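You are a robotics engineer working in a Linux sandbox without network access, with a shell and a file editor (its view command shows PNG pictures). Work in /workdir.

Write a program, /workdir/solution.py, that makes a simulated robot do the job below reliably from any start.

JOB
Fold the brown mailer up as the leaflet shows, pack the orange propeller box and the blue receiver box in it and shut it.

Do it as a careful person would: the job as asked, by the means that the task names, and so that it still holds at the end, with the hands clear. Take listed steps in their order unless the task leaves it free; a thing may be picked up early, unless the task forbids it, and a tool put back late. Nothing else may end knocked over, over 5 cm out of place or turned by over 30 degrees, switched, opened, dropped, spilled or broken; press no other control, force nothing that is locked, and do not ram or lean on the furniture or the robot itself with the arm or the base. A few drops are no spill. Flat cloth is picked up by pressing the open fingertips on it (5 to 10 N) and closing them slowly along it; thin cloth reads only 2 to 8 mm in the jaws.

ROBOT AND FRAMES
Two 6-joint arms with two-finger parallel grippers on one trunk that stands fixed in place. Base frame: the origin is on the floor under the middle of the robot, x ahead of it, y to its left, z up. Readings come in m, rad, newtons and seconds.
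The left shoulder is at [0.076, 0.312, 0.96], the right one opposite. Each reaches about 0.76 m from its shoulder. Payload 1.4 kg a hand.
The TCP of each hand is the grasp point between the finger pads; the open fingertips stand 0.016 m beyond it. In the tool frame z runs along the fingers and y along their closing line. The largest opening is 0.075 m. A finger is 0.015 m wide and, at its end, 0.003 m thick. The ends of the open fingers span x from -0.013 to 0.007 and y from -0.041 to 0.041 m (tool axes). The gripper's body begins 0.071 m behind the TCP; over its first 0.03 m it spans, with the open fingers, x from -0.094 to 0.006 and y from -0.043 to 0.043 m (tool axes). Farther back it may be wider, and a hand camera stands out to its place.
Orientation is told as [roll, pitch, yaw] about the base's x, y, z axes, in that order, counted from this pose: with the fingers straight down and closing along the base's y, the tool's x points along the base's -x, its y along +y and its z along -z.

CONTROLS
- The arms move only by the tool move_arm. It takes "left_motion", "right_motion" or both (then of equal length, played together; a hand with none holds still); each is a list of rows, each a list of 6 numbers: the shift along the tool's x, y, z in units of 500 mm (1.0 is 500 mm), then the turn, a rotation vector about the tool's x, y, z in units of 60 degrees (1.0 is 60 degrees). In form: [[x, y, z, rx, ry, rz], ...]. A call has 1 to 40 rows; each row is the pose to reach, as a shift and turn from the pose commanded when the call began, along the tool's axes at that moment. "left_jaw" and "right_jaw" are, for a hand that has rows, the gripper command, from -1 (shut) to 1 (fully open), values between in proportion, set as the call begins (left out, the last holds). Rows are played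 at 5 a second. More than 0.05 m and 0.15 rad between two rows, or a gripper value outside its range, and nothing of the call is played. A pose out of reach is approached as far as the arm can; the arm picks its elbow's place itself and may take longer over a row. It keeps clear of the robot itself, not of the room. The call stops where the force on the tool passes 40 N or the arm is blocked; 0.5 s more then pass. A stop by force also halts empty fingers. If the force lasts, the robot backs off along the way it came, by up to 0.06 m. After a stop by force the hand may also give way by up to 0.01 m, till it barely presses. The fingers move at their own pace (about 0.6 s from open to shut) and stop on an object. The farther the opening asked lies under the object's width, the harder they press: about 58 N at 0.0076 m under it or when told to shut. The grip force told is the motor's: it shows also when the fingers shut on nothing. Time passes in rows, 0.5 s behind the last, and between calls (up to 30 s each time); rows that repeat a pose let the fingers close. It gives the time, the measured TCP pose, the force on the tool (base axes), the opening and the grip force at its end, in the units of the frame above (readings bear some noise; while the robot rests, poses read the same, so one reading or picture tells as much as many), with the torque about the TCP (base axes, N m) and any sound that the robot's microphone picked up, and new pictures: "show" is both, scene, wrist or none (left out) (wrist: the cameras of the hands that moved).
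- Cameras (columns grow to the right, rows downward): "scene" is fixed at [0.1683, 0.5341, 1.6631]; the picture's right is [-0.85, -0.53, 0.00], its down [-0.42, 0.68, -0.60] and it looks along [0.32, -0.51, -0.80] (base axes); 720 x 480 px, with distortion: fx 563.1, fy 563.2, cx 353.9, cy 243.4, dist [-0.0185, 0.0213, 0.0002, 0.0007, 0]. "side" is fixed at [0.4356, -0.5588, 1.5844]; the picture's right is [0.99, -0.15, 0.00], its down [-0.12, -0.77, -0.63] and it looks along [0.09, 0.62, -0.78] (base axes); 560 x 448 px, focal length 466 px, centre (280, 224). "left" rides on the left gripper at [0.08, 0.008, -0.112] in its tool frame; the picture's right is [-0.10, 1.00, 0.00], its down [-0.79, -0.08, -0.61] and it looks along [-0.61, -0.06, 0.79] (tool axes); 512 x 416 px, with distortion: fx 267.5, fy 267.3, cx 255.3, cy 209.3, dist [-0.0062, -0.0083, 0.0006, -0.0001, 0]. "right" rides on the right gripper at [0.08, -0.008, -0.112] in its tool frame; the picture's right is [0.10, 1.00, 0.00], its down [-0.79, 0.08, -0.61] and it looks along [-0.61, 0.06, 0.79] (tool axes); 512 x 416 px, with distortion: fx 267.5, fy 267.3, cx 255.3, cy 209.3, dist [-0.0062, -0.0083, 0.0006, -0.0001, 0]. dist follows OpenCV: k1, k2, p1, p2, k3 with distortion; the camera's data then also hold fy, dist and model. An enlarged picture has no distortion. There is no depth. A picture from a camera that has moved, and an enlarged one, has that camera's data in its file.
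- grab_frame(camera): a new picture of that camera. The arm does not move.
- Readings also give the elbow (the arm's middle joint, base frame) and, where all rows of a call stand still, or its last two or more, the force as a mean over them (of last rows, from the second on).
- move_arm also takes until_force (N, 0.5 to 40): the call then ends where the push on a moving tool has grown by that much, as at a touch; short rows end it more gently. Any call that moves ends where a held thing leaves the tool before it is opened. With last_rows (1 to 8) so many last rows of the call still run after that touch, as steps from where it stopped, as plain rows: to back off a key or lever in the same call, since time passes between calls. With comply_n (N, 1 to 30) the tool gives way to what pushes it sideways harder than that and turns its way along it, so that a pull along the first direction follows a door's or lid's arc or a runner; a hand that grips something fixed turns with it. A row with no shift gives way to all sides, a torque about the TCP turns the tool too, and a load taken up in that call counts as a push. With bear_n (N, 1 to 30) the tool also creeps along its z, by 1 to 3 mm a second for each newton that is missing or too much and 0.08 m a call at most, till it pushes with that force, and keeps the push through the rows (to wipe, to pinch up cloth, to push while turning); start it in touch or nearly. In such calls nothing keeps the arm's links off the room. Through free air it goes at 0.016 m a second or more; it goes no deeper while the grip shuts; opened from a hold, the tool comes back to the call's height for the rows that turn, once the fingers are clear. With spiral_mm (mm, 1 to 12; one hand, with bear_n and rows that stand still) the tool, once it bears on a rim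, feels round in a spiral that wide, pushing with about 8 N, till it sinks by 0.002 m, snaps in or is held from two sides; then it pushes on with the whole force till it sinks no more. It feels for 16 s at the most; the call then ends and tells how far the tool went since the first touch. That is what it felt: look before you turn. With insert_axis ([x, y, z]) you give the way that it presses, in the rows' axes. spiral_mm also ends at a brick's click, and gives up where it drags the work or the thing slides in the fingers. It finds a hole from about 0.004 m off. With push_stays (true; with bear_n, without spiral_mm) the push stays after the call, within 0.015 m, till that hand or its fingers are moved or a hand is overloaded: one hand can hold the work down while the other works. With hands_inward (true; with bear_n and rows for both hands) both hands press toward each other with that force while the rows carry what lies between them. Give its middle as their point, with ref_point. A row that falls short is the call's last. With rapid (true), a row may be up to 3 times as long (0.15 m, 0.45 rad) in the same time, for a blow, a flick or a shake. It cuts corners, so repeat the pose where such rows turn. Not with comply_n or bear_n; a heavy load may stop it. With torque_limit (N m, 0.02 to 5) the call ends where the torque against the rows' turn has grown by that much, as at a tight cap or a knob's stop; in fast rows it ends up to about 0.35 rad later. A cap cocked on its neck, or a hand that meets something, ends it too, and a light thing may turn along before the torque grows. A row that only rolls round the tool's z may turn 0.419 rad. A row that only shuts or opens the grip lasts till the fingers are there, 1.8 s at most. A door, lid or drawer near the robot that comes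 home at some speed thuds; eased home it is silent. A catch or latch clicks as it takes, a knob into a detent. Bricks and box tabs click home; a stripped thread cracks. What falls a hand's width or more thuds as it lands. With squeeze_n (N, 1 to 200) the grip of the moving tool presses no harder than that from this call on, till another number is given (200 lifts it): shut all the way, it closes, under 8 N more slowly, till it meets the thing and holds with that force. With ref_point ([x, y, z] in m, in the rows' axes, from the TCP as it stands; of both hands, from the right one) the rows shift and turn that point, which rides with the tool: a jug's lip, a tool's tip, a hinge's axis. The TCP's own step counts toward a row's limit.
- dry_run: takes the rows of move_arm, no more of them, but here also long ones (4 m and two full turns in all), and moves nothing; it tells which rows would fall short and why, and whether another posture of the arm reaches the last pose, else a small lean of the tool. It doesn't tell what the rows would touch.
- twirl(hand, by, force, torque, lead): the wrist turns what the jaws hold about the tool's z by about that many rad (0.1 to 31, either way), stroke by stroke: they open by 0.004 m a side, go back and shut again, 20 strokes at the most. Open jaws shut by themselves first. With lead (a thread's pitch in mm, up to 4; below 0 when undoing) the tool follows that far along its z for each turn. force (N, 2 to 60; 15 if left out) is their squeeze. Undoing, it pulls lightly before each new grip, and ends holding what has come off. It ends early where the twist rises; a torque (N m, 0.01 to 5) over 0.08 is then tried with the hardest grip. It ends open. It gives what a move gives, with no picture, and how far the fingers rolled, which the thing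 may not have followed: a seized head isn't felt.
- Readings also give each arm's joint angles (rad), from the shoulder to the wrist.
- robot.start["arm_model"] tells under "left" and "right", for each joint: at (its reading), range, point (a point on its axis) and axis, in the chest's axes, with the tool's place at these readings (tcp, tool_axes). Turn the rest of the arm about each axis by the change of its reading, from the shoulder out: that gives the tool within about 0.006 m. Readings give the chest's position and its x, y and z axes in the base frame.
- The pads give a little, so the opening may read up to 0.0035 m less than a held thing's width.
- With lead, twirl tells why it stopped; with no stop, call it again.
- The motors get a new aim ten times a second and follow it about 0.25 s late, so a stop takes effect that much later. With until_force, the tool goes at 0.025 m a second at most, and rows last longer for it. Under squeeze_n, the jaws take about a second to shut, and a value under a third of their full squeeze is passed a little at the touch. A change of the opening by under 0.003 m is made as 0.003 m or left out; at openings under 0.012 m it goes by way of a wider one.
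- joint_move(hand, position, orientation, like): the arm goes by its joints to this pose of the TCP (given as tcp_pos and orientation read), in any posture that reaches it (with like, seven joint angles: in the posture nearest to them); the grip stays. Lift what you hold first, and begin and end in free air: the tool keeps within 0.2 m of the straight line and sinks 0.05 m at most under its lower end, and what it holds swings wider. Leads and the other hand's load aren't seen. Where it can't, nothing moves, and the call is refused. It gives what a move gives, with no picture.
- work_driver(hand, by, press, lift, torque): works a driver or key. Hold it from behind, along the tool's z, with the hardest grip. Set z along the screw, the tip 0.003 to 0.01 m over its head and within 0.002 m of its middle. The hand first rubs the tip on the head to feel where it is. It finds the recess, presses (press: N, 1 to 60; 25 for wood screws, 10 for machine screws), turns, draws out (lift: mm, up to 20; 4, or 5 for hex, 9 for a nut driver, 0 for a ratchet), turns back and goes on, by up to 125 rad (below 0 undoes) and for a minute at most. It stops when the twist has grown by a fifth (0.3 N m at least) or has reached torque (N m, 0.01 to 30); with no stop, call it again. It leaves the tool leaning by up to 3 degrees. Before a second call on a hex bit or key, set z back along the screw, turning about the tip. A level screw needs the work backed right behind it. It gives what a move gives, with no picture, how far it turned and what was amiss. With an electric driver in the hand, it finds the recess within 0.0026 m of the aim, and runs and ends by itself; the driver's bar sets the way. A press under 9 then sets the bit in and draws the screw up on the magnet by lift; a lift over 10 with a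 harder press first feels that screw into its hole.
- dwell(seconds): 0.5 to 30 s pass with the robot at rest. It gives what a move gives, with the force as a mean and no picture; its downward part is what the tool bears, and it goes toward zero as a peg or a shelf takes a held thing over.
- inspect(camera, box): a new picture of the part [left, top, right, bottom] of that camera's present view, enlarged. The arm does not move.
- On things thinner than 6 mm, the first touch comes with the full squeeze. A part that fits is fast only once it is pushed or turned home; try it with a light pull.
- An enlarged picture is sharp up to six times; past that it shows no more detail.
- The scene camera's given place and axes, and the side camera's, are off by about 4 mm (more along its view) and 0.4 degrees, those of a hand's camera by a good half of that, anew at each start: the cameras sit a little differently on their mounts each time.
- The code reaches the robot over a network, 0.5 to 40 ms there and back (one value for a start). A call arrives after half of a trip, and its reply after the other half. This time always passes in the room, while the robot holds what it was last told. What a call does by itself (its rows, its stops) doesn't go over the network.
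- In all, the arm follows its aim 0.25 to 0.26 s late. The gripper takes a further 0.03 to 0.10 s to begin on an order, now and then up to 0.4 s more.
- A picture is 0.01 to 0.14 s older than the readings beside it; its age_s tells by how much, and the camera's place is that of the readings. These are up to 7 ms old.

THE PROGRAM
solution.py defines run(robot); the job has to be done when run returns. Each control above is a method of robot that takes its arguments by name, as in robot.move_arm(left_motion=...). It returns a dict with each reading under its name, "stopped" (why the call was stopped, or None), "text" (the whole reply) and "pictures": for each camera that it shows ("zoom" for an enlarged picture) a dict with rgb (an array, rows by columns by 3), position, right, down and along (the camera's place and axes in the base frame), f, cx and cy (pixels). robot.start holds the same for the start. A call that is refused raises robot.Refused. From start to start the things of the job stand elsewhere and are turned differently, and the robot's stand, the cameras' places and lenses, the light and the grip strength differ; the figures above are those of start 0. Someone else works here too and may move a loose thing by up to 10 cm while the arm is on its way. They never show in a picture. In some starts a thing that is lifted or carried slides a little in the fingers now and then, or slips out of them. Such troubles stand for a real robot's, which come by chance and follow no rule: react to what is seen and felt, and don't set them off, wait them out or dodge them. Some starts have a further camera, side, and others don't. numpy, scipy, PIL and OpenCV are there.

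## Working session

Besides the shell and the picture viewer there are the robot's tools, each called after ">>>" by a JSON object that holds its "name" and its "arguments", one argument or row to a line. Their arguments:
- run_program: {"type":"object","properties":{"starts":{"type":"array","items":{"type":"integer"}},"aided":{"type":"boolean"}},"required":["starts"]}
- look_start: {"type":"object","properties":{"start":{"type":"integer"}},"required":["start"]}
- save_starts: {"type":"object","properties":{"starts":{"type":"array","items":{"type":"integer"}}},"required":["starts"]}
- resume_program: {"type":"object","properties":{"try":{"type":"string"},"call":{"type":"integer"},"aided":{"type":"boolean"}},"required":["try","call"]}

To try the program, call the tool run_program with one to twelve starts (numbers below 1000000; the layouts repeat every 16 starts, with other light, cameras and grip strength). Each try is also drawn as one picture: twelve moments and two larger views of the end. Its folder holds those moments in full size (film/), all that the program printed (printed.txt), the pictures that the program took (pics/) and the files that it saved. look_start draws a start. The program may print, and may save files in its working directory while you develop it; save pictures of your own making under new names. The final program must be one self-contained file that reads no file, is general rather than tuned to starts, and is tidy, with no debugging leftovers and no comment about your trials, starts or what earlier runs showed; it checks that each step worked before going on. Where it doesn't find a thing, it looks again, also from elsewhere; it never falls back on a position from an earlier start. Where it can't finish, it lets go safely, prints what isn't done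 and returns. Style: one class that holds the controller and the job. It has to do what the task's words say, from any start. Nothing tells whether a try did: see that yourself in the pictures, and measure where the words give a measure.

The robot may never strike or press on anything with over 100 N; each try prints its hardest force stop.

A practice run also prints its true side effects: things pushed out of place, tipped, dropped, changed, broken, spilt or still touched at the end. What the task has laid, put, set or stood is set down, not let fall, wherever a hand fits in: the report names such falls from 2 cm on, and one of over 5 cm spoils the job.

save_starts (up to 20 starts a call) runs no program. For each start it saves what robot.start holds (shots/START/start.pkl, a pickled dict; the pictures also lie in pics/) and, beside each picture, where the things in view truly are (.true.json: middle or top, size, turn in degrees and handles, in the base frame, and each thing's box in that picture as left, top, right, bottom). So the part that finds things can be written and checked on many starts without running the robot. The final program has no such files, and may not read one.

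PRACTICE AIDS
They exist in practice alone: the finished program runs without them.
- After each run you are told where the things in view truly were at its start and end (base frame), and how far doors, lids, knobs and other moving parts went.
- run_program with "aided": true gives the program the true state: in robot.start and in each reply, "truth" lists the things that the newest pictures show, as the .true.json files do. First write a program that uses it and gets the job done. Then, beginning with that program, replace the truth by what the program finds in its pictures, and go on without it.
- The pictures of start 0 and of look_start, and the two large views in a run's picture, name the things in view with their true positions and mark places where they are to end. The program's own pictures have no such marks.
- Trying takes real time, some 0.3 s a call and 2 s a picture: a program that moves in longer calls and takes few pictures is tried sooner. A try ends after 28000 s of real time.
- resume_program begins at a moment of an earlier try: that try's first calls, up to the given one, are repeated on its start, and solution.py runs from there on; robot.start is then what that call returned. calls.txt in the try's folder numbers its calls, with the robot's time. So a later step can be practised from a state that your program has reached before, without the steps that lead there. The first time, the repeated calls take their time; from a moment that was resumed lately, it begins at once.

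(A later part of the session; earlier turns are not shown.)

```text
truly, parts that move: brown mailer right back ear turns from 90 (shut) to 0 (open) degrees: 0 at the start, -24.8 to 144.2 on the way, 89.4 at the end; brown mailer right inner wall turns from 90 (shut) to 0 (open) degrees: -0 at the start, -0.4 to 108.6 on the way, 90.5 at the end; brown mailer right wall top turns from 90 (shut) to 0 (open) degrees: -0 at the start, -0.9 to 103.5 on the way, 88.8 at the end; brown mailer right outer wall turns from 90 (shut) to 0 (open) degrees: -0 at the start, -0.2 to 91.6 on the way, 89.5 at the end; brown mailer right lid wing turns from 90 (shut) to 0 (open) degrees: 0 at the start, 0 to 154.7 on the way, 91.6 at the end; brown mailer right front ear turns from 90 (shut) to 0 (open) degrees: -0 at the start, -24.4 to 147.3 on the way, 89.4 at the end; brown mailer left inner wall turns from 90 (shut) to 0 (open) degrees: -0 at the start, -0.7 to 108 on the way, 83.1 at the end; brown mailer left wall top turns from 90 (shut) to 0 (open) degrees: -0 at the start, -0 to 98.5 on the way, 96.2 at the end
Stopped, as the mailer is not to be seen. Not done: shutting the lid.

start 140: the program ran to its end; ended at 1337 s after 707 calls; force stops 0; side effects: none; picture: runs/104_start140/film.png
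truly, at the start (base frame, m): brown mailer middle [0.35, 0.031, 0.741], turned -78.0 degrees; orange propeller box middle [0.374, 0.308, 0.748], turned 120.0 degrees; brown mailer inside top [0.353, 0.031, 0.742], turned -78.0 degrees; blue receiver box middle [0.541, -0.143, 0.748], turned -100.0 degrees; orange propeller middle [0.439, -0.415, 0.768], turned -95.0 degrees; yellow flight battery middle [0.359, -0.415, 0.75], turned -78.0 degrees; quadcopter motor middle [0.284, -0.485, 0.754], turned -50.0 degrees; brown mailer left inner wall middle [0.313, 0.202, 0.741], turned to -0.0 degrees (shut 90.0, open 0.0); brown mailer left wall top middle [0.32, 0.173, 0.741], turned to -0.0 degrees (shut 90.0, open 0.0); quadcopter motor middle [0.284, -0.42, 0.754], turned 30.0 degrees; brown mailer left back ear middle [0.404, 0.15, 0.741], turned to 0.0 degrees (shut 90.0, open 0.0); brown mailer left outer wall middle [0.326, 0.143, 0.741], turned to -0.0 degrees (shut 90.0, open 0.0); blue propeller middle [0.494, -0.415, 0.768], turned -92.0 degrees; white aerial middle [0.549, -0.415, 0.79], turned -90.0 degrees; brown mailer left lid wing middle [0.485, 0.16, 0.741], turned to 0.0 degrees (shut 90.0, open 0.0); long peg board middle [0.494, -0.415, 0.755], turned -90.0 degrees
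truly, at the end (base frame, m): brown mailer middle [0.414, -0.022, 0.741], turned -92.0 degrees; orange propeller box middle [0.444, -0.021, 0.75], turned 88.0 degrees; brown mailer inside top [0.418, -0.022, 0.742], turned -92.0 degrees; blue receiver box middle [0.4, -0.02, 0.75], turned -92.0 degrees; yellow flight battery middle [0.359, -0.415, 0.75], turned -78.0 degrees; orange propeller middle [0.439, -0.415, 0.768], turned -95.0 degrees; quadcopter motor middle [0.284, -0.485, 0.754], turned -50.0 degrees; blue propeller middle [0.494, -0.415, 0.768], turned -92.0 degrees; scrap tray middle [0.419, 0.495, 0.755], turned -90.0 degrees; long peg board middle [0.494, -0.415, 0.755], turned -90.0 degrees; brown mailer right wall top middle [0.411, -0.106, 0.798], turned to 88.0 degrees (shut 90.0, open 0.0); white aerial middle [0.549, -0.415, 0.79], turned -90.0 degrees; brown mailer right outer wall middle [0.411, -0.108, 0.77], turned to 89.5 degrees (shut 90.0, open 0.0); brown mailer right inner wall middle [0.411, -0.103, 0.77], turned to 91.3 degrees (shut 90.0, open 0.0); brown mailer right lid wing middle [0.411, -0.099, 0.775], turned to 90.9 degrees (shut 90.0, open 0.0); brown mailer left wall top middle [0.418, 0.062, 0.798], turned to 88.4 degrees (shut 90.0, open 0.0)
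truly, parts that move: brown mailer left inner wall turns from 90 (shut) to 0 (open) degrees: -0 at the start, -0.5 to 108.5 on the way, 90.9 at the end; brown mailer left wall top turns from 90 (shut) to 0 (open) degrees: -0 at the start, -0.2 to 90 on the way, 88.4 at the end; brown mailer left back ear turns from 90 (shut) to 0 (open) degrees: 0 at the start, -17.2 to 137.5 on the way, 89.5 at the end; brown mailer left outer wall turns from 90 (shut) to 0 (open) degrees: -0 at the start, -0.2 to 92 on the way, 89.5 at the end; brown mailer left lid wing turns from 90 (shut) to 0 (open) degrees: 0 at the start, 0 to 154.8 on the way, 91.9 at the end; brown mailer right inner wall turns from 90 (shut) to 0 (open) degrees: -0 at the start, -0.4 to 108.3 on the way, 91.3 at the end; brown mailer back wall turns from 90 (shut) to 0 (open) degrees: -0 at the start, -0.3 to 148.4 on the way, 91 at the end; brown mailer left front ear turns from 90 (shut) to 0 (open) degrees: -0 at the start, -14.9 to 149.3 on the way, 89.4 at the end

start 141: the program ran to its end; ended at 1443 s after 765 calls; force stops 0; side effects: none; picture: runs/104_start141/film.png
truly, at the start (base frame, m): brown mailer middle [0.464, -0.135, 0.741], turned -177.0 degrees; orange propeller box middle [0.356, 0.14, 0.748], turned -14.0 degrees; brown mailer inside top [0.464, -0.139, 0.742], turned -177.0 degrees; blue receiver box middle [0.31, -0.366, 0.748], turned 97.0 degrees; brown mailer right lid wing middle [0.373, -0.298, 0.741], turned to 0.0 degrees (shut 90.0, open 0.0); brown mailer right back ear middle [0.362, -0.217, 0.741], turned to 0.0 degrees (shut 90.0, open 0.0); brown mailer right front ear middle [0.355, -0.062, 0.741], turned to -0.0 degrees (shut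 90.0, open 0.0); brown mailer right inner wall middle [0.289, -0.143, 0.741], turned to -0.0 degrees (shut 90.0, open 0.0); brown mailer right wall top middle [0.319, -0.142, 0.741], turned to -0.0 degrees (shut 90.0, open 0.0); brown mailer right outer wall middle [0.349, -0.14, 0.741], turned to -0.0 degrees (shut 90.0, open 0.0); brown mailer lid middle [0.471, -0.292, 0.741], turned to -0.0 degrees (shut 90.0, open 0.0); brown mailer back wall middle [0.468, -0.214, 0.741], turned to -0.0 degrees (shut 90.0, open 0.0); brown mailer front wall middle [0.46, -0.056, 0.741], turned to 0.0 degrees (shut 90.0, open 0.0); brown mailer tuck flap middle [0.475, -0.368, 0.741], turned to -0.0 degrees (shut 90.0, open 0.0); brown mailer left lid wing middle [0.57, -0.289, 0.741], turned to 0.0 degrees (shut 90.0, open 0.0); brown mailer left back ear middle [0.573, -0.207, 0.741], turned to 0.0 degrees (shut 90.0, open 0.0)
truly, at the end (base frame, m): brown mailer middle [0.423, -0.075, 0.741], turned -94.0 degrees; orange propeller box middle [0.451, -0.078, 0.75], turned -94.0 degrees; brown mailer inside top [0.427, -0.076, 0.742], turned -94.0 degrees; blue receiver box middle [0.409, -0.072, 0.75], turned -93.0 degrees; scrap tray middle [0.419, 0.345, 0.755], turned -90.0 degrees; brown mailer right wall top middle [0.417, -0.159, 0.798], turned to 88.5 degrees (shut 90.0, open 0.0); brown mailer right outer wall middle [0.417, -0.161, 0.77], turned to 89.5 degrees (shut 90.0, open 0.0); brown mailer right inner wall middle [0.418, -0.156, 0.77], turned to 90.7 degrees (shut 90.0, open 0.0); brown mailer right lid wing middle [0.418, -0.152, 0.775], turned to 91.8 degrees (shut 90.0, open 0.0); arm middle [0.356, 0.555, 0.763], turned -140.0 degrees; gold thumb nut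 middle [0.409, 0.546, 0.768], turned -90.0 degrees; quadcopter motor middle [0.284, -0.57, 0.754], turned 30.0 degrees; yellow flight battery middle [0.359, -0.565, 0.75], turned -78.0 degrees; brown mailer front wall middle [0.371, -0.072, 0.769], turned to 89.3 degrees (shut 90.0, open 0.0); brown mailer tuck flap middle [0.373, -0.072, 0.768], turned to 88.3 degrees (shut 90.0, open 0.0); brown mailer lid middle [0.423, -0.075, 0.796], turned to 91.3 degrees (shut 90.0, open 0.0)
truly, parts that move: brown mailer right lid wing turns from 90 (shut) to 0 (open) degrees: 0 at the start, 0 to 154.5 on the way, 91.8 at the end; brown mailer right back ear turns from 90 (shut) to 0 (open) degrees: 0 at the start, -20.6 to 143.6 on the way, 89.4 at the end; brown mailer right front ear turns from 90 (shut) to 0 (open) degrees: -0 at the start, -19.3 to 148.2 on the way, 89.4 at the end; brown mailer right inner wall turns from 90 (shut) to 0 (open) degrees: -0 at the start, -0.7 to 106.2 on the way, 90.7 at the end; brown mailer right wall top turns from 90 (shut) to 0 (open) degrees: -0 at the start, -0.1 to 103.5 on the way, 88.5 at the end; brown mailer right outer wall turns from 90 (shut) to 0 (open) degrees: -0 at the start, -0.2 to 91.7 on the way, 89.5 at the end; brown mailer lid turns from 90 (shut) to 0 (open) degrees: -0 at the start, -60.2 to 91.3 on the way, 91.3 at the end; brown mailer back wall turns from 90 (shut) to 0 (open) degrees: -0 at the start, -0.6 to 149.5 on the way, 91.1 at the end

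start 153: the program ran to its end; ended at 1465 s after 796 calls; force stops 0; side effects: none; picture: runs/104_start153/film.png
truly, at the start (base frame, m): brown mailer middle [0.463, -0.127, 0.741], turned -128.0 degrees; orange propeller box middle [0.339, 0.097, 0.748], turned -4.0 degrees; brown mailer inside top [0.466, -0.129, 0.742], turned -128.0 degrees; blue receiver box middle [0.401, -0.369, 0.748], turned 176.0 degrees; brown mailer right inner wall middle [0.356, -0.266, 0.741], turned to -0.0 degrees (shut 90.0, open 0.0); brown mailer right wall top middle [0.374, -0.242, 0.741], turned to -0.0 degrees (shut 90.0, open 0.0); brown mailer right front ear middle [0.337, -0.163, 0.741], turned to -0.0 degrees (shut 90.0, open 0.0); brown mailer right outer wall middle [0.393, -0.217, 0.741], turned to -0.0 degrees (shut 90.0, open 0.0); arm middle [0.406, 0.555, 0.763], turned -140.0 degrees; scrap tray middle [0.469, 0.345, 0.755], turned -90.0 degrees; brown mailer right back ear middle [0.46, -0.258, 0.741], turned to 0.0 degrees (shut 90.0, open 0.0); gold thumb nut middle [0.459, 0.546, 0.768], turned -90.0 degrees; brown mailer front wall middle [0.401, -0.078, 0.741], turned to 0.0 degrees (shut 90.0, open 0.0); brown mailer back wall middle [0.526, -0.176, 0.741], turned to -0.0 degrees (shut 90.0, open 0.0); top deck middle [0.459, 0.6, 0.766], turned -90.0 degrees; brown mailer right lid wing middle [0.529, -0.302, 0.741], turned to 0.0 degrees (shut 90.0, open 0.0)
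truly, at the end (base frame, m): brown mailer middle [0.422, -0.072, 0.741], turned -92.0 degrees; orange propeller box middle [0.453, -0.074, 0.75], turned -92.0 degrees; brown mailer inside top [0.426, -0.073, 0.742], turned -92.0 degrees; blue receiver box middle [0.411, -0.071, 0.75], turned 88.0 degrees; scrap tray middle [0.469, 0.345, 0.755], turned -90.0 degrees; brown mailer right wall top middle [0.419, -0.156, 0.798], turned to 89.5 degrees (shut 90.0, open 0.0); brown mailer right outer wall middle [0.419, -0.158, 0.77], turned to 89.5 degrees (shut 90.0, open 0.0); brown mailer right inner wall middle [0.419, -0.153, 0.77], turned to 89.7 degrees (shut 90.0, open 0.0); brown mailer right lid wing middle [0.419, -0.149, 0.775], turned to 91.1 degrees (shut 90.0, open 0.0); brown mailer right back ear middle [0.447, -0.157, 0.767], turned to 89.5 degrees (shut 90.0, open 0.0); arm middle [0.406, 0.555, 0.763], turned -140.0 degrees; quadcopter motor middle [0.334, -0.57, 0.754], turned 30.0 degrees; yellow flight battery middle [0.409, -0.565, 0.75], turned -78.0 degrees; gold thumb nut middle [0.459, 0.546, 0.768], turned -90.0 degrees; brown mailer front wall middle [0.371, -0.07, 0.769], turned to 89.4 degrees (shut 90.0, open 0.0); brown mailer tuck flap middle [0.373, -0.07, 0.768], turned to 88.2 degrees (shut 90.0, open 0.0)
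truly, parts that move: brown mailer right inner wall turns from 90 (shut) to 0 (open) degrees: -0 at the start, -0.5 to 107.2 on the way, 89.7 at the end; brown mailer right wall top turns from 90 (shut) to 0 (open) degrees: -0 at the start, -0.1 to 103.5 on the way, 89.5 at the end; brown mailer right front ear turns from 90 (shut) to 0 (open) degrees: -0 at the start, -14.2 to 148.5 on the way, 89.4 at the end; brown mailer right outer wall turns from 90 (shut) to 0 (open) degrees: -0 at the start, -0.2 to 92.2 on the way, 89.5 at the end; brown mailer right back ear turns from 90 (shut) to 0 (open) degrees: 0 at the start, -19.4 to 144.5 on the way, 89.5 at the end; brown mailer front wall turns from 90 (shut) to 0 (open) degrees: 0 at the start, 0 to 144.9 on the way, 89.4 at the end; brown mailer back wall turns from 90 (shut) to 0 (open) degrees: -0 at the start, -0.5 to 149.1 on the way, 91 at the end; brown mailer right lid wing turns from 90 (shut) to 0 (open) degrees: 0 at the start, 0 to 153.6 on the way, 91.1 at the end

start 154: the program ran to its end; ended at 1397 s after 743 calls; force stops 1, the hardest at 40 N; side effects: none; picture: runs/104_start154/film.png
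truly, at the start (base frame, m): brown mailer middle [0.472, -0.019, 0.741], turned -93.0 degrees; orange propeller box middle [0.538, 0.252, 0.748], turned 76.0 degrees; brown mailer inside top [0.476, -0.019, 0.742], turned -93.0 degrees; blue receiver box middle [0.565, -0.236, 0.748], turned -60.0 degrees; quadcopter motor middle [0.384, -0.485, 0.754], turned -50.0 degrees; quadcopter motor middle [0.384, -0.42, 0.754], turned 30.0 degrees; yellow flight battery middle [0.459, -0.415, 0.75], turned -78.0 degrees; orange propeller middle [0.539, -0.415, 0.768], turned -95.0 degrees; quadcopter frame middle [0.519, -0.656, 0.76], turned -90.0 degrees; blue propeller middle [0.594, -0.415, 0.768], turned -92.0 degrees; long peg board middle [0.594, -0.415, 0.755], turned -90.0 degrees; scrap tray middle [0.519, 0.495, 0.755], turned -90.0 degrees; arm middle [0.456, 0.705, 0.763], turned -140.0 degrees; white aerial middle [0.649, -0.415, 0.79], turned -90.0 degrees; green motor board middle [0.459, -0.84, 0.745], turned -15.0 degrees; gold thumb nut middle [0.509, 0.696, 0.768], turned -90.0 degrees
truly, at the end (base frame, m): brown mailer middle [0.394, -0.019, 0.741], turned -95.0 degrees; orange propeller box middle [0.423, -0.023, 0.75], turned -95.0 degrees; brown mailer inside top [0.398, -0.02, 0.742], turned -95.0 degrees; blue receiver box middle [0.381, -0.017, 0.75], turned 84.0 degrees; quadcopter motor middle [0.384, -0.42, 0.754], turned 30.0 degrees; quadcopter motor middle [0.384, -0.485, 0.754], turned -50.0 degrees; yellow flight battery middle [0.459, -0.415, 0.75], turned -78.0 degrees; brown mailer right wall top middle [0.387, -0.103, 0.798], turned to 87.4 degrees (shut 90.0, open 0.0); brown mailer right outer wall middle [0.387, -0.105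, 0.77], turned to 89.5 degrees (shut 90.0, open 0.0); brown mailer right inner wall middle [0.387, -0.1, 0.77], turned to 91.8 degrees (shut 90.0, open 0.0); brown mailer right lid wing middle [0.387, -0.096, 0.775], turned to 91.0 degrees (shut 90.0, open 0.0); orange propeller middle [0.539, -0.415, 0.768], turned -95.0 degrees; brown mailer left wall top middle [0.401, 0.064, 0.798], turned to 88.5 degrees (shut 90.0, open 0.0); brown mailer left front ear middle [0.372, 0.066, 0.768], turned to 89.4 degrees (shut 90.0, open 0.0); brown mailer left outer wall middle [0.401, 0.066, 0.77], turned to 89.5 degrees (shut 90.0, open 0.0); brown mailer left inner wall middle [0.401, 0.061, 0.77], turned to 90.8 degrees (shut 90.0, open 0.0)
truly, parts that move: brown mailer right inner wall turns from 90 (shut) to 0 (open) degrees: -0 at the start, -0.3 to 107.7 on the way, 91.8 at the end; brown mailer right front ear turns from 90 (shut) to 0 (open) degrees: -0 at the start, -11.5 to 147.2 on the way, 89.4 at the end; brown mailer right wall top turns from 90 (shut) to 0 (open) degrees: -0 at the start, -0.2 to 103.4 on the way, 87.4 at the end; brown mailer left inner wall turns from 90 (shut) to 0 (open) degrees: -0 at the start, -0.1 to 108.2 on the way, 90.8 at the end; brown mailer right outer wall turns from 90 (shut) to 0 (open) degrees: -0 at the start, -0.2 to 92.3 on the way, 89.5 at the end; brown mailer left front ear turns from 90 (shut) to 0 (open) degrees: -0 at the start, -11.5 to 146.6 on the way, 89.4 at the end; brown mailer left wall top turns from 90 (shut) to 0 (open) degrees: -0 at the start, -0 to 95.8 on the way, 88.5 at the end; brown mailer left outer wall turns from 90 (shut) to 0 (open) degrees: -0 at the start, -0.2 to 92 on the way, 89.5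 at the end

start 155: the program ran to its end; ended at 1338 s after 699 calls; force stops 0; side effects: none; picture: runs/104_start155/film.png
truly, at the start (base frame, m): brown mailer middle [0.299, -0.056, 0.741], turned -106.0 degrees; orange propeller box middle [0.447, 0.141, 0.748], turned 97.0 degrees; brown mailer inside top [0.303, -0.057, 0.742], turned -106.0 degrees; blue receiver box middle [0.309, -0.406, 0.748], turned 24.0 degrees; scrap tray middle [0.369, 0.395, 0.755], turned -90.0 degrees; brown mailer right inner wall middle [0.252, -0.225, 0.741], turned to -0.0 degrees (shut 90.0, open 0.0); brown mailer right wall top middle [0.26, -0.196, 0.741], turned to -0.0 degrees (shut 90.0, open 0.0); brown mailer right back ear middle [0.346, -0.179, 0.741], turned to 0.0 degrees (shut 90.0, open 0.0); brown mailer right outer wall middle [0.269, -0.166, 0.741], turned to -0.0 degrees (shut 90.0, open 0.0); brown mailer right lid wing middle [0.426, -0.194, 0.741], turned to 0.0 degrees (shut 90.0, open 0.0); brown mailer right front ear middle [0.196, -0.137, 0.741], turned to -0.0 degrees (shut 90.0, open 0.0); arm middle [0.306, 0.605, 0.763], turned -140.0 degrees; gold thumb nut middle [0.359, 0.596, 0.768], turned -90.0 degrees; brown mailer back wall middle [0.376, -0.077, 0.741], turned to -0.0 degrees (shut 90.0, open 0.0); brown mailer lid middle [0.451, -0.098, 0.741], turned to -0.0 degrees (shut 90.0, open 0.0); arm middle [0.412, 0.605, 0.763], turned -40.0 degrees
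truly, at the end (base frame, m): brown mailer middle [0.409, -0.041, 0.741], turned -92.0 degrees; orange propeller box middle [0.439, -0.042, 0.75], turned 88.0 degrees; brown mailer inside top [0.413, -0.041, 0.742], turned -92.0 degrees; blue receiver box middle [0.397, -0.04, 0.75], turned 88.0 degrees; scrap tray middle [0.369, 0.395, 0.755], turned -90.0 degrees; yellow flight battery middle [0.309, -0.515, 0.75], turned -78.0 degrees; orange propeller middle [0.389, -0.515, 0.768], turned -95.0 degrees; quadcopter motor middle [0.234, -0.52, 0.754], turned 30.0 degrees; brown mailer right wall top middle [0.406, -0.124, 0.798], turned to 88.9 degrees (shut 90.0, open 0.0); blue propeller middle [0.444, -0.515, 0.768], turned -92.0 degrees; brown mailer right outer wall middle [0.406, -0.127, 0.77], turned to 89.5 degrees (shut 90.0, open 0.0); brown mailer right inner wall middle [0.406, -0.122, 0.77], turned to 90.4 degrees (shut 90.0, open 0.0); brown mailer right lid wing middle [0.406, -0.118, 0.775], turned to 91.2 degrees (shut 90.0, open 0.0); long peg board middle [0.444, -0.515, 0.755], turned -90.0 degrees; white aerial middle [0.499, -0.515, 0.79], turned -90.0 degrees; quadcopter motor middle [0.234, -0.585, 0.754], turned -50.0 degrees
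truly, parts that move: brown mailer right inner wall turns from 90 (shut) to 0 (open) degrees: -0 at the start, -0 to 105.8 on the way, 90.4 at the end; brown mailer right wall top turns from 90 (shut) to 0 (open) degrees: -0 at the start, -0 to 103.4 on the way, 88.9 at the end; brown mailer right back ear turns from 90 (shut) to 0 (open) degrees: 0 at the start, -21.2 to 142.1 on the way, 89.4 at the end; brown mailer right outer wall turns from 90 (shut) to 0 (open) degrees: -0 at the start, -0.2 to 91.6 on the way, 89.5 at the end; brown mailer right lid wing turns from 90 (shut) to 0 (open) degrees: 0 at the start, 0 to 154.1 on the way, 91.2 at the end; brown mailer right front ear turns from 90 (shut) to 0 (open) degrees: -0 at the start, -21.8 to 146.1 on the way, 89.4 at the end; brown mailer back wall turns from 90 (shut) to 0 (open) degrees: -0 at the start, -0.1 to 149.7 on the way, 91 at the end; brown mailer lid turns from 90 (shut) to 0 (open) degrees: -0 at the start, -60 to 91.4 on the way, 91.4 at the end

start 156: the program ran to its end; ended at 1329 s after 701 calls; force stops 0; side effects: none; picture: runs/104_start156/film.png
truly, at the start (base frame, m): brown mailer middle [0.35, 0.031, 0.741], turned -78.0 degrees; orange propeller box middle [0.374, 0.308, 0.748], turned 120.0 degrees; brown mailer inside top [0.353, 0.031, 0.742], turned -78.0 degrees; blue receiver box middle [0.541, -0.143, 0.748], turned -100.0 degrees; yellow flight battery middle [0.359, -0.415, 0.75], turned -78.0 degrees; orange propeller middle [0.439, -0.415, 0.768], turned -95.0 degrees; quadcopter motor middle [0.284, -0.485, 0.754], turned -50.0 degrees; brown mailer left inner wall middle [0.313, 0.202, 0.741], turned to -0.0 degrees (shut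 90.0, open 0.0); brown mailer left wall top middle [0.32, 0.173, 0.741], turned to -0.0 degrees (shut 90.0, open 0.0); quadcopter motor middle [0.284, -0.42, 0.754], turned 30.0 degrees; brown mailer left outer wall middle [0.326, 0.143, 0.741], turned to -0.0 degrees (shut 90.0, open 0.0); brown mailer left back ear middle [0.404, 0.15, 0.741], turned to 0.0 degrees (shut 90.0, open 0.0); blue propeller middle [0.494, -0.415, 0.768], turned -92.0 degrees; brown mailer left front ear middle [0.252, 0.118, 0.741], turned to -0.0 degrees (shut 90.0, open 0.0); white aerial middle [0.549, -0.415, 0.79], turned -90.0 degrees; long peg board middle [0.494, -0.415, 0.755], turned -90.0 degrees
truly, at the end (base frame, m): brown mailer middle [0.408, -0.018, 0.741], turned -93.0 degrees; orange propeller box middle [0.438, -0.017, 0.75], turned 87.0 degrees; brown mailer inside top [0.412, -0.018, 0.742], turned -93.0 degrees; blue receiver box middle [0.395, -0.016, 0.75], turned -93.0 degrees; quadcopter motor middle [0.284, -0.42, 0.754], turned 30.0 degrees; yellow flight battery middle [0.359, -0.415, 0.75], turned -78.0 degrees; orange propeller middle [0.439, -0.415, 0.768], turned -95.0 degrees; quadcopter motor middle [0.284, -0.485, 0.754], turned -50.0 degrees; blue propeller middle [0.494, -0.415, 0.768], turned -92.0 degrees; scrap tray middle [0.419, 0.495, 0.755], turned -90.0 degrees; long peg board middle [0.494, -0.415, 0.755], turned -90.0 degrees; brown mailer right wall top middle [0.403, -0.102, 0.798], turned to 87.6 degrees (shut 90.0, open 0.0); white aerial middle [0.549, -0.415, 0.79], turned -90.0 degrees; brown mailer right outer wall middle [0.403, -0.104, 0.77], turned to 89.5 degrees (shut 90.0, open 0.0); brown mailer right inner wall middle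 [0.404, -0.099, 0.77], turned to 91.7 degrees (shut 90.0, open 0.0); brown mailer right lid wing middle [0.404, -0.095, 0.775], turned to 91.7 degrees (shut 90.0, open 0.0)
truly, parts that move: brown mailer left inner wall turns from 90 (shut) to 0 (open) degrees: -0 at the start, -0.4 to 107.9 on the way, 92 at the end; brown mailer left wall top turns from 90 (shut) to 0 (open) degrees: -0 at the start, -0.5 to 91.9 on the way, 87.2 at the end; brown mailer left outer wall turns from 90 (shut) to 0 (open) degrees: -0 at the start, -0.2 to 91.6 on the way, 89.5 at the end; brown mailer left back ear turns from 90 (shut) to 0 (open) degrees: 0 at the start, -20.2 to 142.5 on the way, 89.5 at the end; brown mailer left front ear turns from 90 (shut) to 0 (open) degrees: -0 at the start, -19.2 to 145.8 on the way, 89.4 at the end; brown mailer right inner wall turns from 90 (shut) to 0 (open) degrees: -0 at the start, -0.1 to 109.2 on the way, 91.7 at the end; brown mailer left lid wing turns from 90 (shut) to 0 (open) degrees: 0 at the start, 0 to 152.5 on the way, 90.5 at the end; brown mailer back wall turns from 90 (shut) to 0 (open) degrees: -0 at the start, -0.2 to 149.4 on the way, 91 at the end

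start 157: the program ran to its end; ended at 1424 s after 718 calls; force stops 1, the hardest at 40 N; side effects: none; picture: runs/104_start157/film.png
truly, at the start (base frame, m): brown mailer middle [0.464, -0.135, 0.741], turned -177.0 degrees; orange propeller box middle [0.356, 0.14, 0.748], turned -14.0 degrees; brown mailer inside top [0.464, -0.139, 0.742], turned -177.0 degrees; blue receiver box middle [0.31, -0.366, 0.748], turned 97.0 degrees; brown mailer right back ear middle [0.362, -0.217, 0.741], turned to 0.0 degrees (shut 90.0, open 0.0); brown mailer right lid wing middle [0.373, -0.298, 0.741], turned to 0.0 degrees (shut 90.0, open 0.0); brown mailer right wall top middle [0.319, -0.142, 0.741], turned to -0.0 degrees (shut 90.0, open 0.0); brown mailer right inner wall middle [0.289, -0.143, 0.741], turned to -0.0 degrees (shut 90.0, open 0.0); brown mailer right outer wall middle [0.349, -0.14, 0.741], turned to -0.0 degrees (shut 90.0, open 0.0); brown mailer right front ear middle [0.355, -0.062, 0.741], turned to -0.0 degrees (shut 90.0, open 0.0); brown mailer back wall middle [0.468, -0.214, 0.741], turned to -0.0 degrees (shut 90.0, open 0.0); brown mailer lid middle [0.471, -0.292, 0.741], turned to -0.0 degrees (shut 90.0, open 0.0); brown mailer front wall middle [0.46, -0.056, 0.741], turned to 0.0 degrees (shut 90.0, open 0.0); brown mailer tuck flap middle [0.475, -0.368, 0.741], turned to -0.0 degrees (shut 90.0, open 0.0); brown mailer left back ear middle [0.573, -0.207, 0.741], turned to 0.0 degrees (shut 90.0, open 0.0); brown mailer left lid wing middle [0.57, -0.289, 0.741], turned to 0.0 degrees (shut 90.0, open 0.0)
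truly, at the end (base frame, m): brown mailer middle [0.408, -0.079, 0.741], turned -90.0 degrees; orange propeller box middle [0.438, -0.081, 0.75], turned -90.0 degrees; blue receiver box middle [0.382, -0.085, 0.75], turned 91.0 degrees; scrap tray middle [0.419, 0.345, 0.755], turned -90.0 degrees; brown mailer right wall top middle [0.408, -0.162, 0.798], turned to 89.2 degrees (shut 90.0, open 0.0); brown mailer right front ear middle [0.379, -0.162, 0.768], turned to 89.4 degrees (shut 90.0, open 0.0); brown mailer right lid wing middle [0.407, -0.157, 0.784], turned to 88.7 degrees (shut 90.0, open 0.0); brown mailer right outer wall middle [0.408, -0.165, 0.77], turned to 89.5 degrees (shut 90.0, open 0.0); gold thumb nut middle [0.409, 0.546, 0.768], turned -90.0 degrees; quadcopter motor middle [0.284, -0.57, 0.754], turned 30.0 degrees; yellow flight battery middle [0.359, -0.565, 0.75], turned -78.0 degrees; brown mailer tuck flap middle [0.36, -0.079, 0.785], turned to 94.8 degrees (shut 90.0, open 0.0); brown mailer lid middle [0.411, -0.079, 0.804], turned to 83.5 degrees (shut 90.0, open 0.0); brown mailer front wall middle [0.357, -0.079, 0.769], turned to 89.3 degrees (shut 90.0, open 0.0); orange propeller middle [0.439, -0.565, 0.768], turned -95.0 degrees; arm middle [0.462, 0.555, 0.763], turned -40.0 degrees
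truly, parts that move: brown mailer right back ear turns from 90 (shut) to 0 (open) degrees: 0 at the start, -23 to 137.6 on the way, 89.4 at the end; brown mailer right lid wing turns from 90 (shut) to 0 (open) degrees: 0 at the start, 0 to 148.3 on the way, 88.7 at the end; brown mailer right wall top turns from 90 (shut) to 0 (open) degrees: -0 at the start, -1.2 to 103.8 on the way, 89.2 at the end; brown mailer right inner wall turns from 90 (shut) to 0 (open) degrees: -0 at the start, -0.7 to 108.7 on the way, 90.1 at the end; brown mailer right outer wall turns from 90 (shut) to 0 (open) degrees: -0 at the start, -0.2 to 90.8 on the way, 89.5 at the end; brown mailer right front ear turns from 90 (shut) to 0 (open) degrees: -0 at the start, -16.6 to 148.3 on the way, 89.4 at the end; brown mailer back wall turns from 90 (shut) to 0 (open) degrees: -0 at the start, -0.2 to 150.3 on the way, 89.1 at the end; brown mailer lid turns from 90 (shut) to 0 (open) degrees: -0 at the start, -61.7 to 90.4 on the way, 83.5 at the end
Stopped, as the lid does not stay shut. Not done: shutting the lid.

start 158: the program ran to its end; ended at 1658 s after 887 calls; force stops 1, the hardest at 40 N; side effects: none; picture: runs/104_start158/film.png
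truly, at the start (base frame, m): brown mailer middle [0.47, -0.167, 0.741], turned -105.0 degrees; orange propeller box middle [0.652, 0.103, 0.748], turned 27.0 degrees; brown mailer inside top [0.474, -0.168, 0.742], turned -105.0 degrees; blue receiver box middle [0.472, -0.34, 0.75], turned 26.0 degrees; arm middle [0.456, 0.555, 0.763], turned -140.0 degrees; gold thumb nut middle [0.509, 0.546, 0.768], turned -90.0 degrees; scrap tray middle [0.519, 0.345, 0.755], turned -90.0 degrees; top deck middle [0.509, 0.6, 0.766], turned -90.0 degrees; carbon bottom plate middle [0.509, 0.6, 0.754], turned -90.0 degrees; arm middle [0.562, 0.555, 0.763], turned -40.0 degrees; arm middle [0.456, 0.645, 0.763], turned 140.0 degrees; gold thumb nut middle [0.509, 0.654, 0.768], turned -90.0 degrees; quadcopter motor middle [0.384, -0.57, 0.754], turned 30.0 degrees; quadcopter motor middle [0.384, -0.635, 0.754], turned -50.0 degrees; arm middle [0.562, 0.645, 0.763], turned 40.0 degrees; yellow flight battery middle [0.459, -0.565, 0.75], turned -78.0 degrees
truly, at the end (base frame, m): brown mailer middle [0.409, -0.07, 0.741], turned -94.0 degrees; orange propeller box middle [0.438, -0.075, 0.75], turned -93.0 degrees; brown mailer inside top [0.413, -0.071, 0.742], turned -94.0 degrees; blue receiver box middle [0.396, -0.07, 0.75], turned 87.0 degrees; brown mailer right wall top middle [0.404, -0.154, 0.798], turned to 89.9 degrees (shut 90.0, open 0.0); brown mailer right outer wall middle [0.403, -0.156, 0.77], turned to 89.5 degrees (shut 90.0, open 0.0); brown mailer right inner wall middle [0.404, -0.151, 0.77], turned to 89.4 degrees (shut 90.0, open 0.0); brown mailer right lid wing middle [0.404, -0.147, 0.775], turned to 92.6 degrees (shut 90.0, open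 0.0); scrap tray middle [0.519, 0.345, 0.755], turned -90.0 degrees; arm middle [0.456, 0.555, 0.763], turned -140.0 degrees; quadcopter motor middle [0.384, -0.57, 0.754], turned 30.0 degrees; brown mailer lid middle [0.409, -0.07, 0.796], turned to 91.1 degrees (shut 90.0, open 0.0); brown mailer front wall middle [0.357, -0.067, 0.769], turned to 89.2 degrees (shut 90.0, open 0.0); brown mailer tuck flap middle [0.359, -0.067, 0.768], turned to 88.4 degrees (shut 90.0, open 0.0); yellow flight battery middle [0.459, -0.565, 0.75], turned -78.0 degrees; gold thumb nut middle [0.509, 0.546, 0.768], turned -90.0 degrees
truly, parts that move: brown mailer right front ear turns from 90 (shut) to 0 (open) degrees: -0 at the start, -17.5 to 145.9 on the way, 89.4 at the end; brown mailer right inner wall turns from 90 (shut) to 0 (open) degrees: -0 at the start, -0.7 to 107.5 on the way, 89.4 at the end; brown mailer right wall top turns from 90 (shut) to 0 (open) degrees: 0 at the start, -1.9 to 103.5 on the way, 89.9 at the end; brown mailer right outer wall turns from 90 (shut) to 0 (open) degrees: -0 at the start, -0.2 to 91.4 on the way, 89.5 at the end; brown mailer front wall turns from 90 (shut) to 0 (open) degrees: -0 at the start, -0.1 to 145.7 on the way, 89.2 at the end; brown mailer right back ear turns from 90 (shut) to 0 (open) degrees: 0.5 at the start, -21 to 144.3 on the way, 89.4 at the end; brown mailer back wall turns from 90 (shut) to 0 (open) degrees: 0 at the start, -1.1 to 149.7 on the way, 91.2 at the end; brown mailer left inner wall turns from 90 (shut) to 0 (open) degrees: 0 at the start, -0.2 to 108.1 on the way, 85.2 at the end

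start 149: the program ran to its end; ended at 1314 s after 697 calls; force stops 0; side effects: none; picture: runs/104_start149/film.png
truly, at the start (base frame, m): brown mailer middle [0.447, 0.033, 0.741], turned 57.0 degrees; orange propeller box middle [0.423, 0.302, 0.748], turned -111.0 degrees; brown mailer inside top [0.443, 0.035, 0.742], turned 57.0 degrees; blue receiver box middle [0.594, -0.22, 0.748], turned -137.0 degrees; yellow flight battery middle [0.359, -0.465, 0.75], turned -78.0 degrees; orange propeller middle [0.439, -0.465, 0.768], turned -95.0 degrees; quadcopter motor middle [0.284, -0.535, 0.754], turned -50.0 degrees; quadcopter motor middle [0.284, -0.47, 0.754], turned 30.0 degrees; blue propeller middle [0.494, -0.465, 0.768], turned -92.0 degrees; white aerial middle [0.549, -0.465, 0.79], turned -90.0 degrees; long peg board middle [0.494, -0.465, 0.755], turned -90.0 degrees; quadcopter frame middle [0.419, -0.706, 0.76], turned -90.0 degrees; arm middle [0.356, 0.655, 0.763], turned -140.0 degrees; scrap tray middle [0.419, 0.445, 0.755], turned -90.0 degrees; gold thumb nut middle [0.409, 0.646, 0.768], turned -90.0 degrees; top deck middle [0.409, 0.7, 0.766], turned -90.0 degrees
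truly, at the end (base frame, m): brown mailer middle [0.401, -0.028, 0.741], turned -93.0 degrees; blue receiver box middle [0.389, -0.025, 0.75], turned -93.0 degrees; quadcopter motor middle [0.284, -0.47, 0.754], turned 30.0 degrees; yellow flight battery middle [0.359, -0.465, 0.75], turned -78.0 degrees; scrap tray middle [0.419, 0.445, 0.755], turned -90.0 degrees; orange propeller middle [0.439, -0.465, 0.768], turned -95.0 degrees; brown mailer right wall top middle [0.397, -0.111, 0.798], turned to 93.8 degrees (shut 90.0, open 0.0); blue propeller middle [0.494, -0.465, 0.768], turned -92.0 degrees; brown mailer right outer wall middle [0.397, -0.114, 0.77], turned to 89.5 degrees (shut 90.0, open 0.0); brown mailer right inner wall middle [0.397, -0.108, 0.77], turned to 85.5 degrees (shut 90.0, open 0.0); brown mailer right lid wing middle [0.397, -0.105, 0.775], turned to 89.7 degrees (shut 90.0, open 0.0); long peg board middle [0.494, -0.465, 0.755], turned -90.0 degrees; white aerial middle [0.549, -0.465, 0.79], turned -90.0 degrees; brown mailer left wall top middle [0.406, 0.056, 0.798], turned to 94.6 degrees (shut 90.0, open 0.0); brown mailer left front ear middle [0.377, 0.057, 0.768], turned to 89.4 degrees (shut 90.0, open 0.0); brown mailer left outer wall middle [0.406, 0.058, 0.77], turned to 89.5 degrees (shut 90.0, open 0.0)
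truly, parts that move: brown mailer right lid wing turns from 90 (shut) to 0 (open) degrees: 0 at the start, 0 to 151.6 on the way, 89.7 at the end; brown mailer tuck flap turns from 90 (shut) to 0 (open) degrees: -0 at the start, -0 to 121.7 on the way, 88.1 at the end; brown mailer lid turns from 90 (shut) to 0 (open) degrees: -0 at the start, -60.3 to 91.5 on the way, 91.5 at the end; brown mailer right back ear turns from 90 (shut) to 0 (open) degrees: 0 at the start, -20.1 to 139.1 on the way, 89.4 at the end; brown mailer left inner wall turns from 90 (shut) to 0 (open) degrees: -0 at the start, -0 to 108.3 on the way, 84.6 at the end; brown mailer back wall turns from 90 (shut) to 0 (open) degrees: -0 at the start, -0.2 to 149.3 on the way, 90.9 at the end; brown mailer right outer wall turns from 90 (shut) to 0 (open) degrees: -0 at the start, -0.2 to 91.5 on the way, 89.5 at the end; brown mailer right wall top turns from 90 (shut) to 0 (open) degrees: -0 at the start, -0.1 to 103.5 on the way, 93.8 at the end
```

```bash
cd /workdir && cat src/h_shut.py && ls runs/104_start139/pics | tail -50 | tr '\n' ' ' && cat pics.py
```

```text
    # ---------------------------------------------------------------- shutting

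    def on_tuck(self, hand, lid, tuck, tilt, along=36):
        point = apply(panel_frames({**self.fold, 'lid': lid, 'tuck': tuck})['tuck'], [-SIDE[hand] * 18, 207.7 + along, 0])
        return self.at(point, 90 + 90 * SIDE[hand], 44, -SIDE[hand] * tilt)

    def hold_lid(self, hand):
        """Pinch the tuck flap, stand the lid nearly upright and bear on it. The open fingers first bring the flap into line
        with themselves by the lid's slack, or the pinch would drag the mailer."""
        lid, tuck = self.fold['lid'], self.fold['tuck']
        tilt = max(np.maximum(np.linspace(min(15, tuck), 15, 4), lid + tuck),
                   key=lambda tilt: min(0.15, self.reachable(hand, [shift(z=40) @ self.on_tuck(hand, lid, tuck, tilt)])))
        start = self.on_tuck(hand, lid, tuck, tilt)
        self.travel({hand: shift(z=40) @ start}, {hand: 50})
        self.move(hand, start, self.on_tuck(hand, tilt - tuck, tuck, tilt), pace=10)
        self.move(hand, jaw=0, rest=6, squeeze_n=50)
        self.say('pinched',hand[0],['lid','tuck'],((0,60,110),130))
        steps = np.linspace([tilt - tuck, tilt], [-4, max(28, tilt)], 5)
        self.move(hand, *[shift(z=-2.5) @ self.on_tuck(hand, lid, tilt - lid, tilt) for lid, tilt in steps], pace=6)
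        self.say('stood',hand[0],['lid','tuck'],((0,60,110),130))
        self.press(hand, 9, 12)
        self.say('borne',hand[0],['lid','tuck'],((0,60,110),130))
        self.expect('lid', -6, 8)
        self.expect('tuck', max(28, tilt) + 8, 10)
        self.look(OTHER[hand])

    def fold_wing(self, hand):
        """Sweep a wing so far in that it springs back no farther than square, or it would land on the side wall."""
        wing, last = hand + ' wing', 157

        def pose(angle, behind=6):
            x, y, z = apply(panel_frames({**self.fold, wing: angle})[wing], [-SIDE[hand] * 116, 165, -behind])
            return self.beside(hand, [abs(x), y, z], np.interp(angle, [0, 70, 150], [14, 28, 32]), 48)

        first = self.fold[wing] - 3
        start = pose(first, 22)
        self.travel({hand: start @ shift(z=-40)}, {hand: 0})
        P=[wing,'lid','tuck']; Z=((0,60,110),130)
        self.move(hand, start, *map(pose, np.linspace(first, last, 18)), pace=8, rest=2)
        self.robot.dwell(seconds=8)
        self.move(hand, *map(pose, np.linspace(last, 60, 10)), pose(60) @ shift(z=-50), pace=10)
        self.say('wing off','',P,Z)
        self.expect(wing, 88, 35)

    def free_lid(self, hand):
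        self.move(hand, shift(z=1) @ self.tip(hand), jaw=50, rest=4, squeeze_n=200)
        self.move(hand, shift(z=15) @ self.aim[hand] @ shift(z=-40))
        self.expect('lid', min(-17, self.fold['lid']), 9)
        self.expect('tuck', self.fold['tuck'], 12)

    def bend_tuck(self, hand):
        """Turn the pinched tuck flap down against the lid."""
        lid, tilt = self.fold['lid'], self.fold['lid'] + self.fold['tuck']
        steps = [(lid + k * (-25 - lid), tilt + k * (72 - tilt)) for k in np.linspace(0, 1, 12)]
        self.move(hand, *[shift(z=-4) @ self.on_tuck(hand, lid, tilt - lid, tilt) for lid, tilt in steps], pace=7)
        self.say('bent',hand[0],['lid','tuck'],((0,60,110),130))
        self.robot.dwell(seconds=5)
        self.move(hand, *[shift(z=-2) @ self.on_tuck(hand, -22, tilt + 22, tilt) for tilt in (66, 58, 50, 42)], pace=7)
        self.expect('lid', -23, 8)
        self.expect('tuck', 56, 12)

    def astride(self, hand, along, lid, tuck, tilt, width, clear=2.5):
        """A hand whose fingers straddle the tuck flap's crease. The front fingertip is on the flap, `along` from the crease,
        or, where that is negative, the rear one is on the lid."""
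        frame = panel_frames({**self.fold, 'lid': lid, 'tuck': tuck})['tuck' if along > 0 else 'lid']
        middle = apply(frame, [0, 207.7 + along, -clear]) + np.sign(along) * width / 2 * np.array([0, cos(tilt), sin(tilt)])
        return self.at(middle, 90 + 90 * SIDE[hand], 19, -SIDE[hand] * tilt)

    def bow_tuck(self, hand):
        """Bow the tuck flap down under the front fingertip. The lid leans forward meanwhile as far as its spring lets it."""
        P=['lid','tuck']; Z=((0,20,90),130)
        lid, tuck = self.fold['lid'], self.fold['tuck']
        start = self.astride(hand, 43, lid, tuck, 15, 60, 14)
        keys = np.maximum([[lid, tuck, 15], [10, 60, 12], [22, 76, 6], [27, 92, -2], [26, 106, -10]], [lid, tuck, -10])
        self.travel({hand: shift(z=20) @ start}, {hand: 60})
        way = [self.astride(hand, 43, *angles, 60) for pair in zip(keys, keys[1:]) for angles in np.linspace(*pair, 5)]
        self.move(hand, start, *way, pace=7, rest=2)
        self.say('bow',hand[0],P,Z)
        self.sight_lid(hand, keys[-1, 0] + 2, 102, 10)

    def wedge_tuck(self, hand, goal=116):
        """Take the bowed flap and the lid between the fingers as a wedge. The flap is bent no farther than it must be to pass
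        the front wall, for only its spring keeps the lid shut."""
        P=['lid','tuck']; Z=((0,20,90),130)
        lid, tuck, along = self.fold['lid'], self.fold['tuck'], self.fingertip_on(hand, 'tuck')
        self.say('along %.0f'%along)
        offset = shift(*self.aim[hand][:3, 3] - self.astride(hand, along, lid, tuck, -10, 60)[:3, 3])
        for angle, jaw in np.linspace([tuck, 60], [goal, along * sin(goal) / sin(60) + 3], 5)[1:]:
            self.move(hand, offset @ self.astride(hand, along, lid - 2, angle, -10, jaw), jaw=jaw, pace=5)
        self.say('wedged',hand[0],P,Z)

    def sight_lid(self, hand, lid, tuck, doubt):
        self.expect('lid', lid, doubt)
        self.expect('tuck', tuck, doubt)
        self.look(OTHER[hand])

    def fingertip_on(self, hand, panel):
        """How far beyond the tuck flap's crease the front fingertip lies on the flap, or the rear one on the lid."""
        finger = [0, SIDE[hand] * self.opening(hand) / (2 if panel == 'lid' else -2), 0]
        return apply(inv(self.mailer @ panel_frames(self.fold)[panel]) @ self.tip(hand), finger)[1] - 207.7

    def swing_lid(self, hand, last):
        """Swing the wedged lid about its crease. The wedge tends to creep out of the fingers, so they take it up first."""
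        def lid_at(angle):
            return self.mailer @ panel_frames({**self.fold, 'lid': angle})['lid']

        P=['lid','tuck']; Z=((0,20,90),130)
        first, tuck = self.fold['lid'], self.fold['tuck']
        if tuck < 111:
            self.move(hand, jaw=self.opening(hand) - 3 - (111 - tuck) / 2, rest=2)
        grip = inv(lid_at(first)) @ self.aim[hand]
        self.move(hand, *[lid_at(lid) @ shift(y=(first - lid) / 25) @ grip for lid in np.linspace(first, last, 6)], pace=6, rest=2)
        self.say('swung',hand[0],P,Z)
        self.sight_lid(hand, last - 2, max(112, tuck - 4), 8)

    def lay_lid(self, hand):
        """Let the tuck flap go behind the front wall, and lay the lid down with the rear fingertip."""
        P=['lid','tuck']; Z=((0,20,90),130)
        along, width = self.fingertip_on(hand, 'lid'), self.opening(hand)
        for lid, tilt, wider in ((73, 28, 6), (78, 14, 16), (84, 4, 24), (88, 0, 24)):
            self.move(hand, self.astride(hand, along, lid, 0, tilt, width + wider, 4), jaw=width + wider, pace=6)
            self.say(lid,hand[0],P,Z)
        self.press(hand, 8, 14)
        self.say('flush',hand[0],P,Z)
        self.rise(hand, 45)
        self.say('laid',hand[0],P,Z)
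        self.expect('lid', 87, 10, 50)
        self.expect('tuck', 92, 8, 68)

    def press_lid(self, hand):
        P=['lid','tuck']; Z=((0,20,90),130)
        poses = [self.astride(hand, -18, lid, 0, 0, 0) for lid in np.linspace(self.fold['lid'] - 8, 88, 5)]
        self.travel({hand: shift(z=15) @ poses[0]}, {hand: 0})
        self.move(hand, *poses, pace=5)
        self.press(hand, 11, 12)
        self.say('pressed',hand[0],P,Z)
        self.robot.dwell(seconds=10)
        self.rise(hand, 40)
        self.say('off',hand[0],P,Z)
        self.expect('lid', 90, 6, 79)
        self.expect('tuck', 89, 4, 98)
826_zoom.json 826_zoom.png 827_zoom.json 827_zoom.png 830_left.json 830_left.png 831_zoom.json 831_zoom.png 832_left.json 832_left.png 833_zoom.json 833_zoom.png 834_left.json 834_left.png 835_zoom.json 835_zoom.png 842_left.json 842_left.png 843_right.json 843_right.png 844_zoom.json 844_zoom.png 845_zoom.json 845_zoom.png 847_left.json 847_left.png 848_right.json 848_right.png 849_zoom.json 849_zoom.png 850_zoom.json 850_zoom.png 870_right.json 870_right.png 871_zoom.json 871_zoom.png 872_zoom.json 872_zoom.png 875_left.json 875_left.png 876_zoom.json 876_zoom.png 877_left.json 877_left.png 878_zoom.json 878_zoom.png 879_left.json 879_left.png 880_zoom.json 880_zoom.png import sys
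from util import *
d=glob.glob(f'runs/{sys.argv[1]}*')[0]
sel=[glob.glob(f'{d}/pics/{int(n):03d}_*.png')[0] for n in sys.argv[4:]]
px=int(sys.argv[3])
ims=[Image.open(f).convert('RGB') for f in sel]; ims=[np.array(i.resize((px,int(px*i.height/i.width)),Image.LANCZOS)) for i in ims]
sheet(ims,int(sys.argv[2]),'v/a.png')
```

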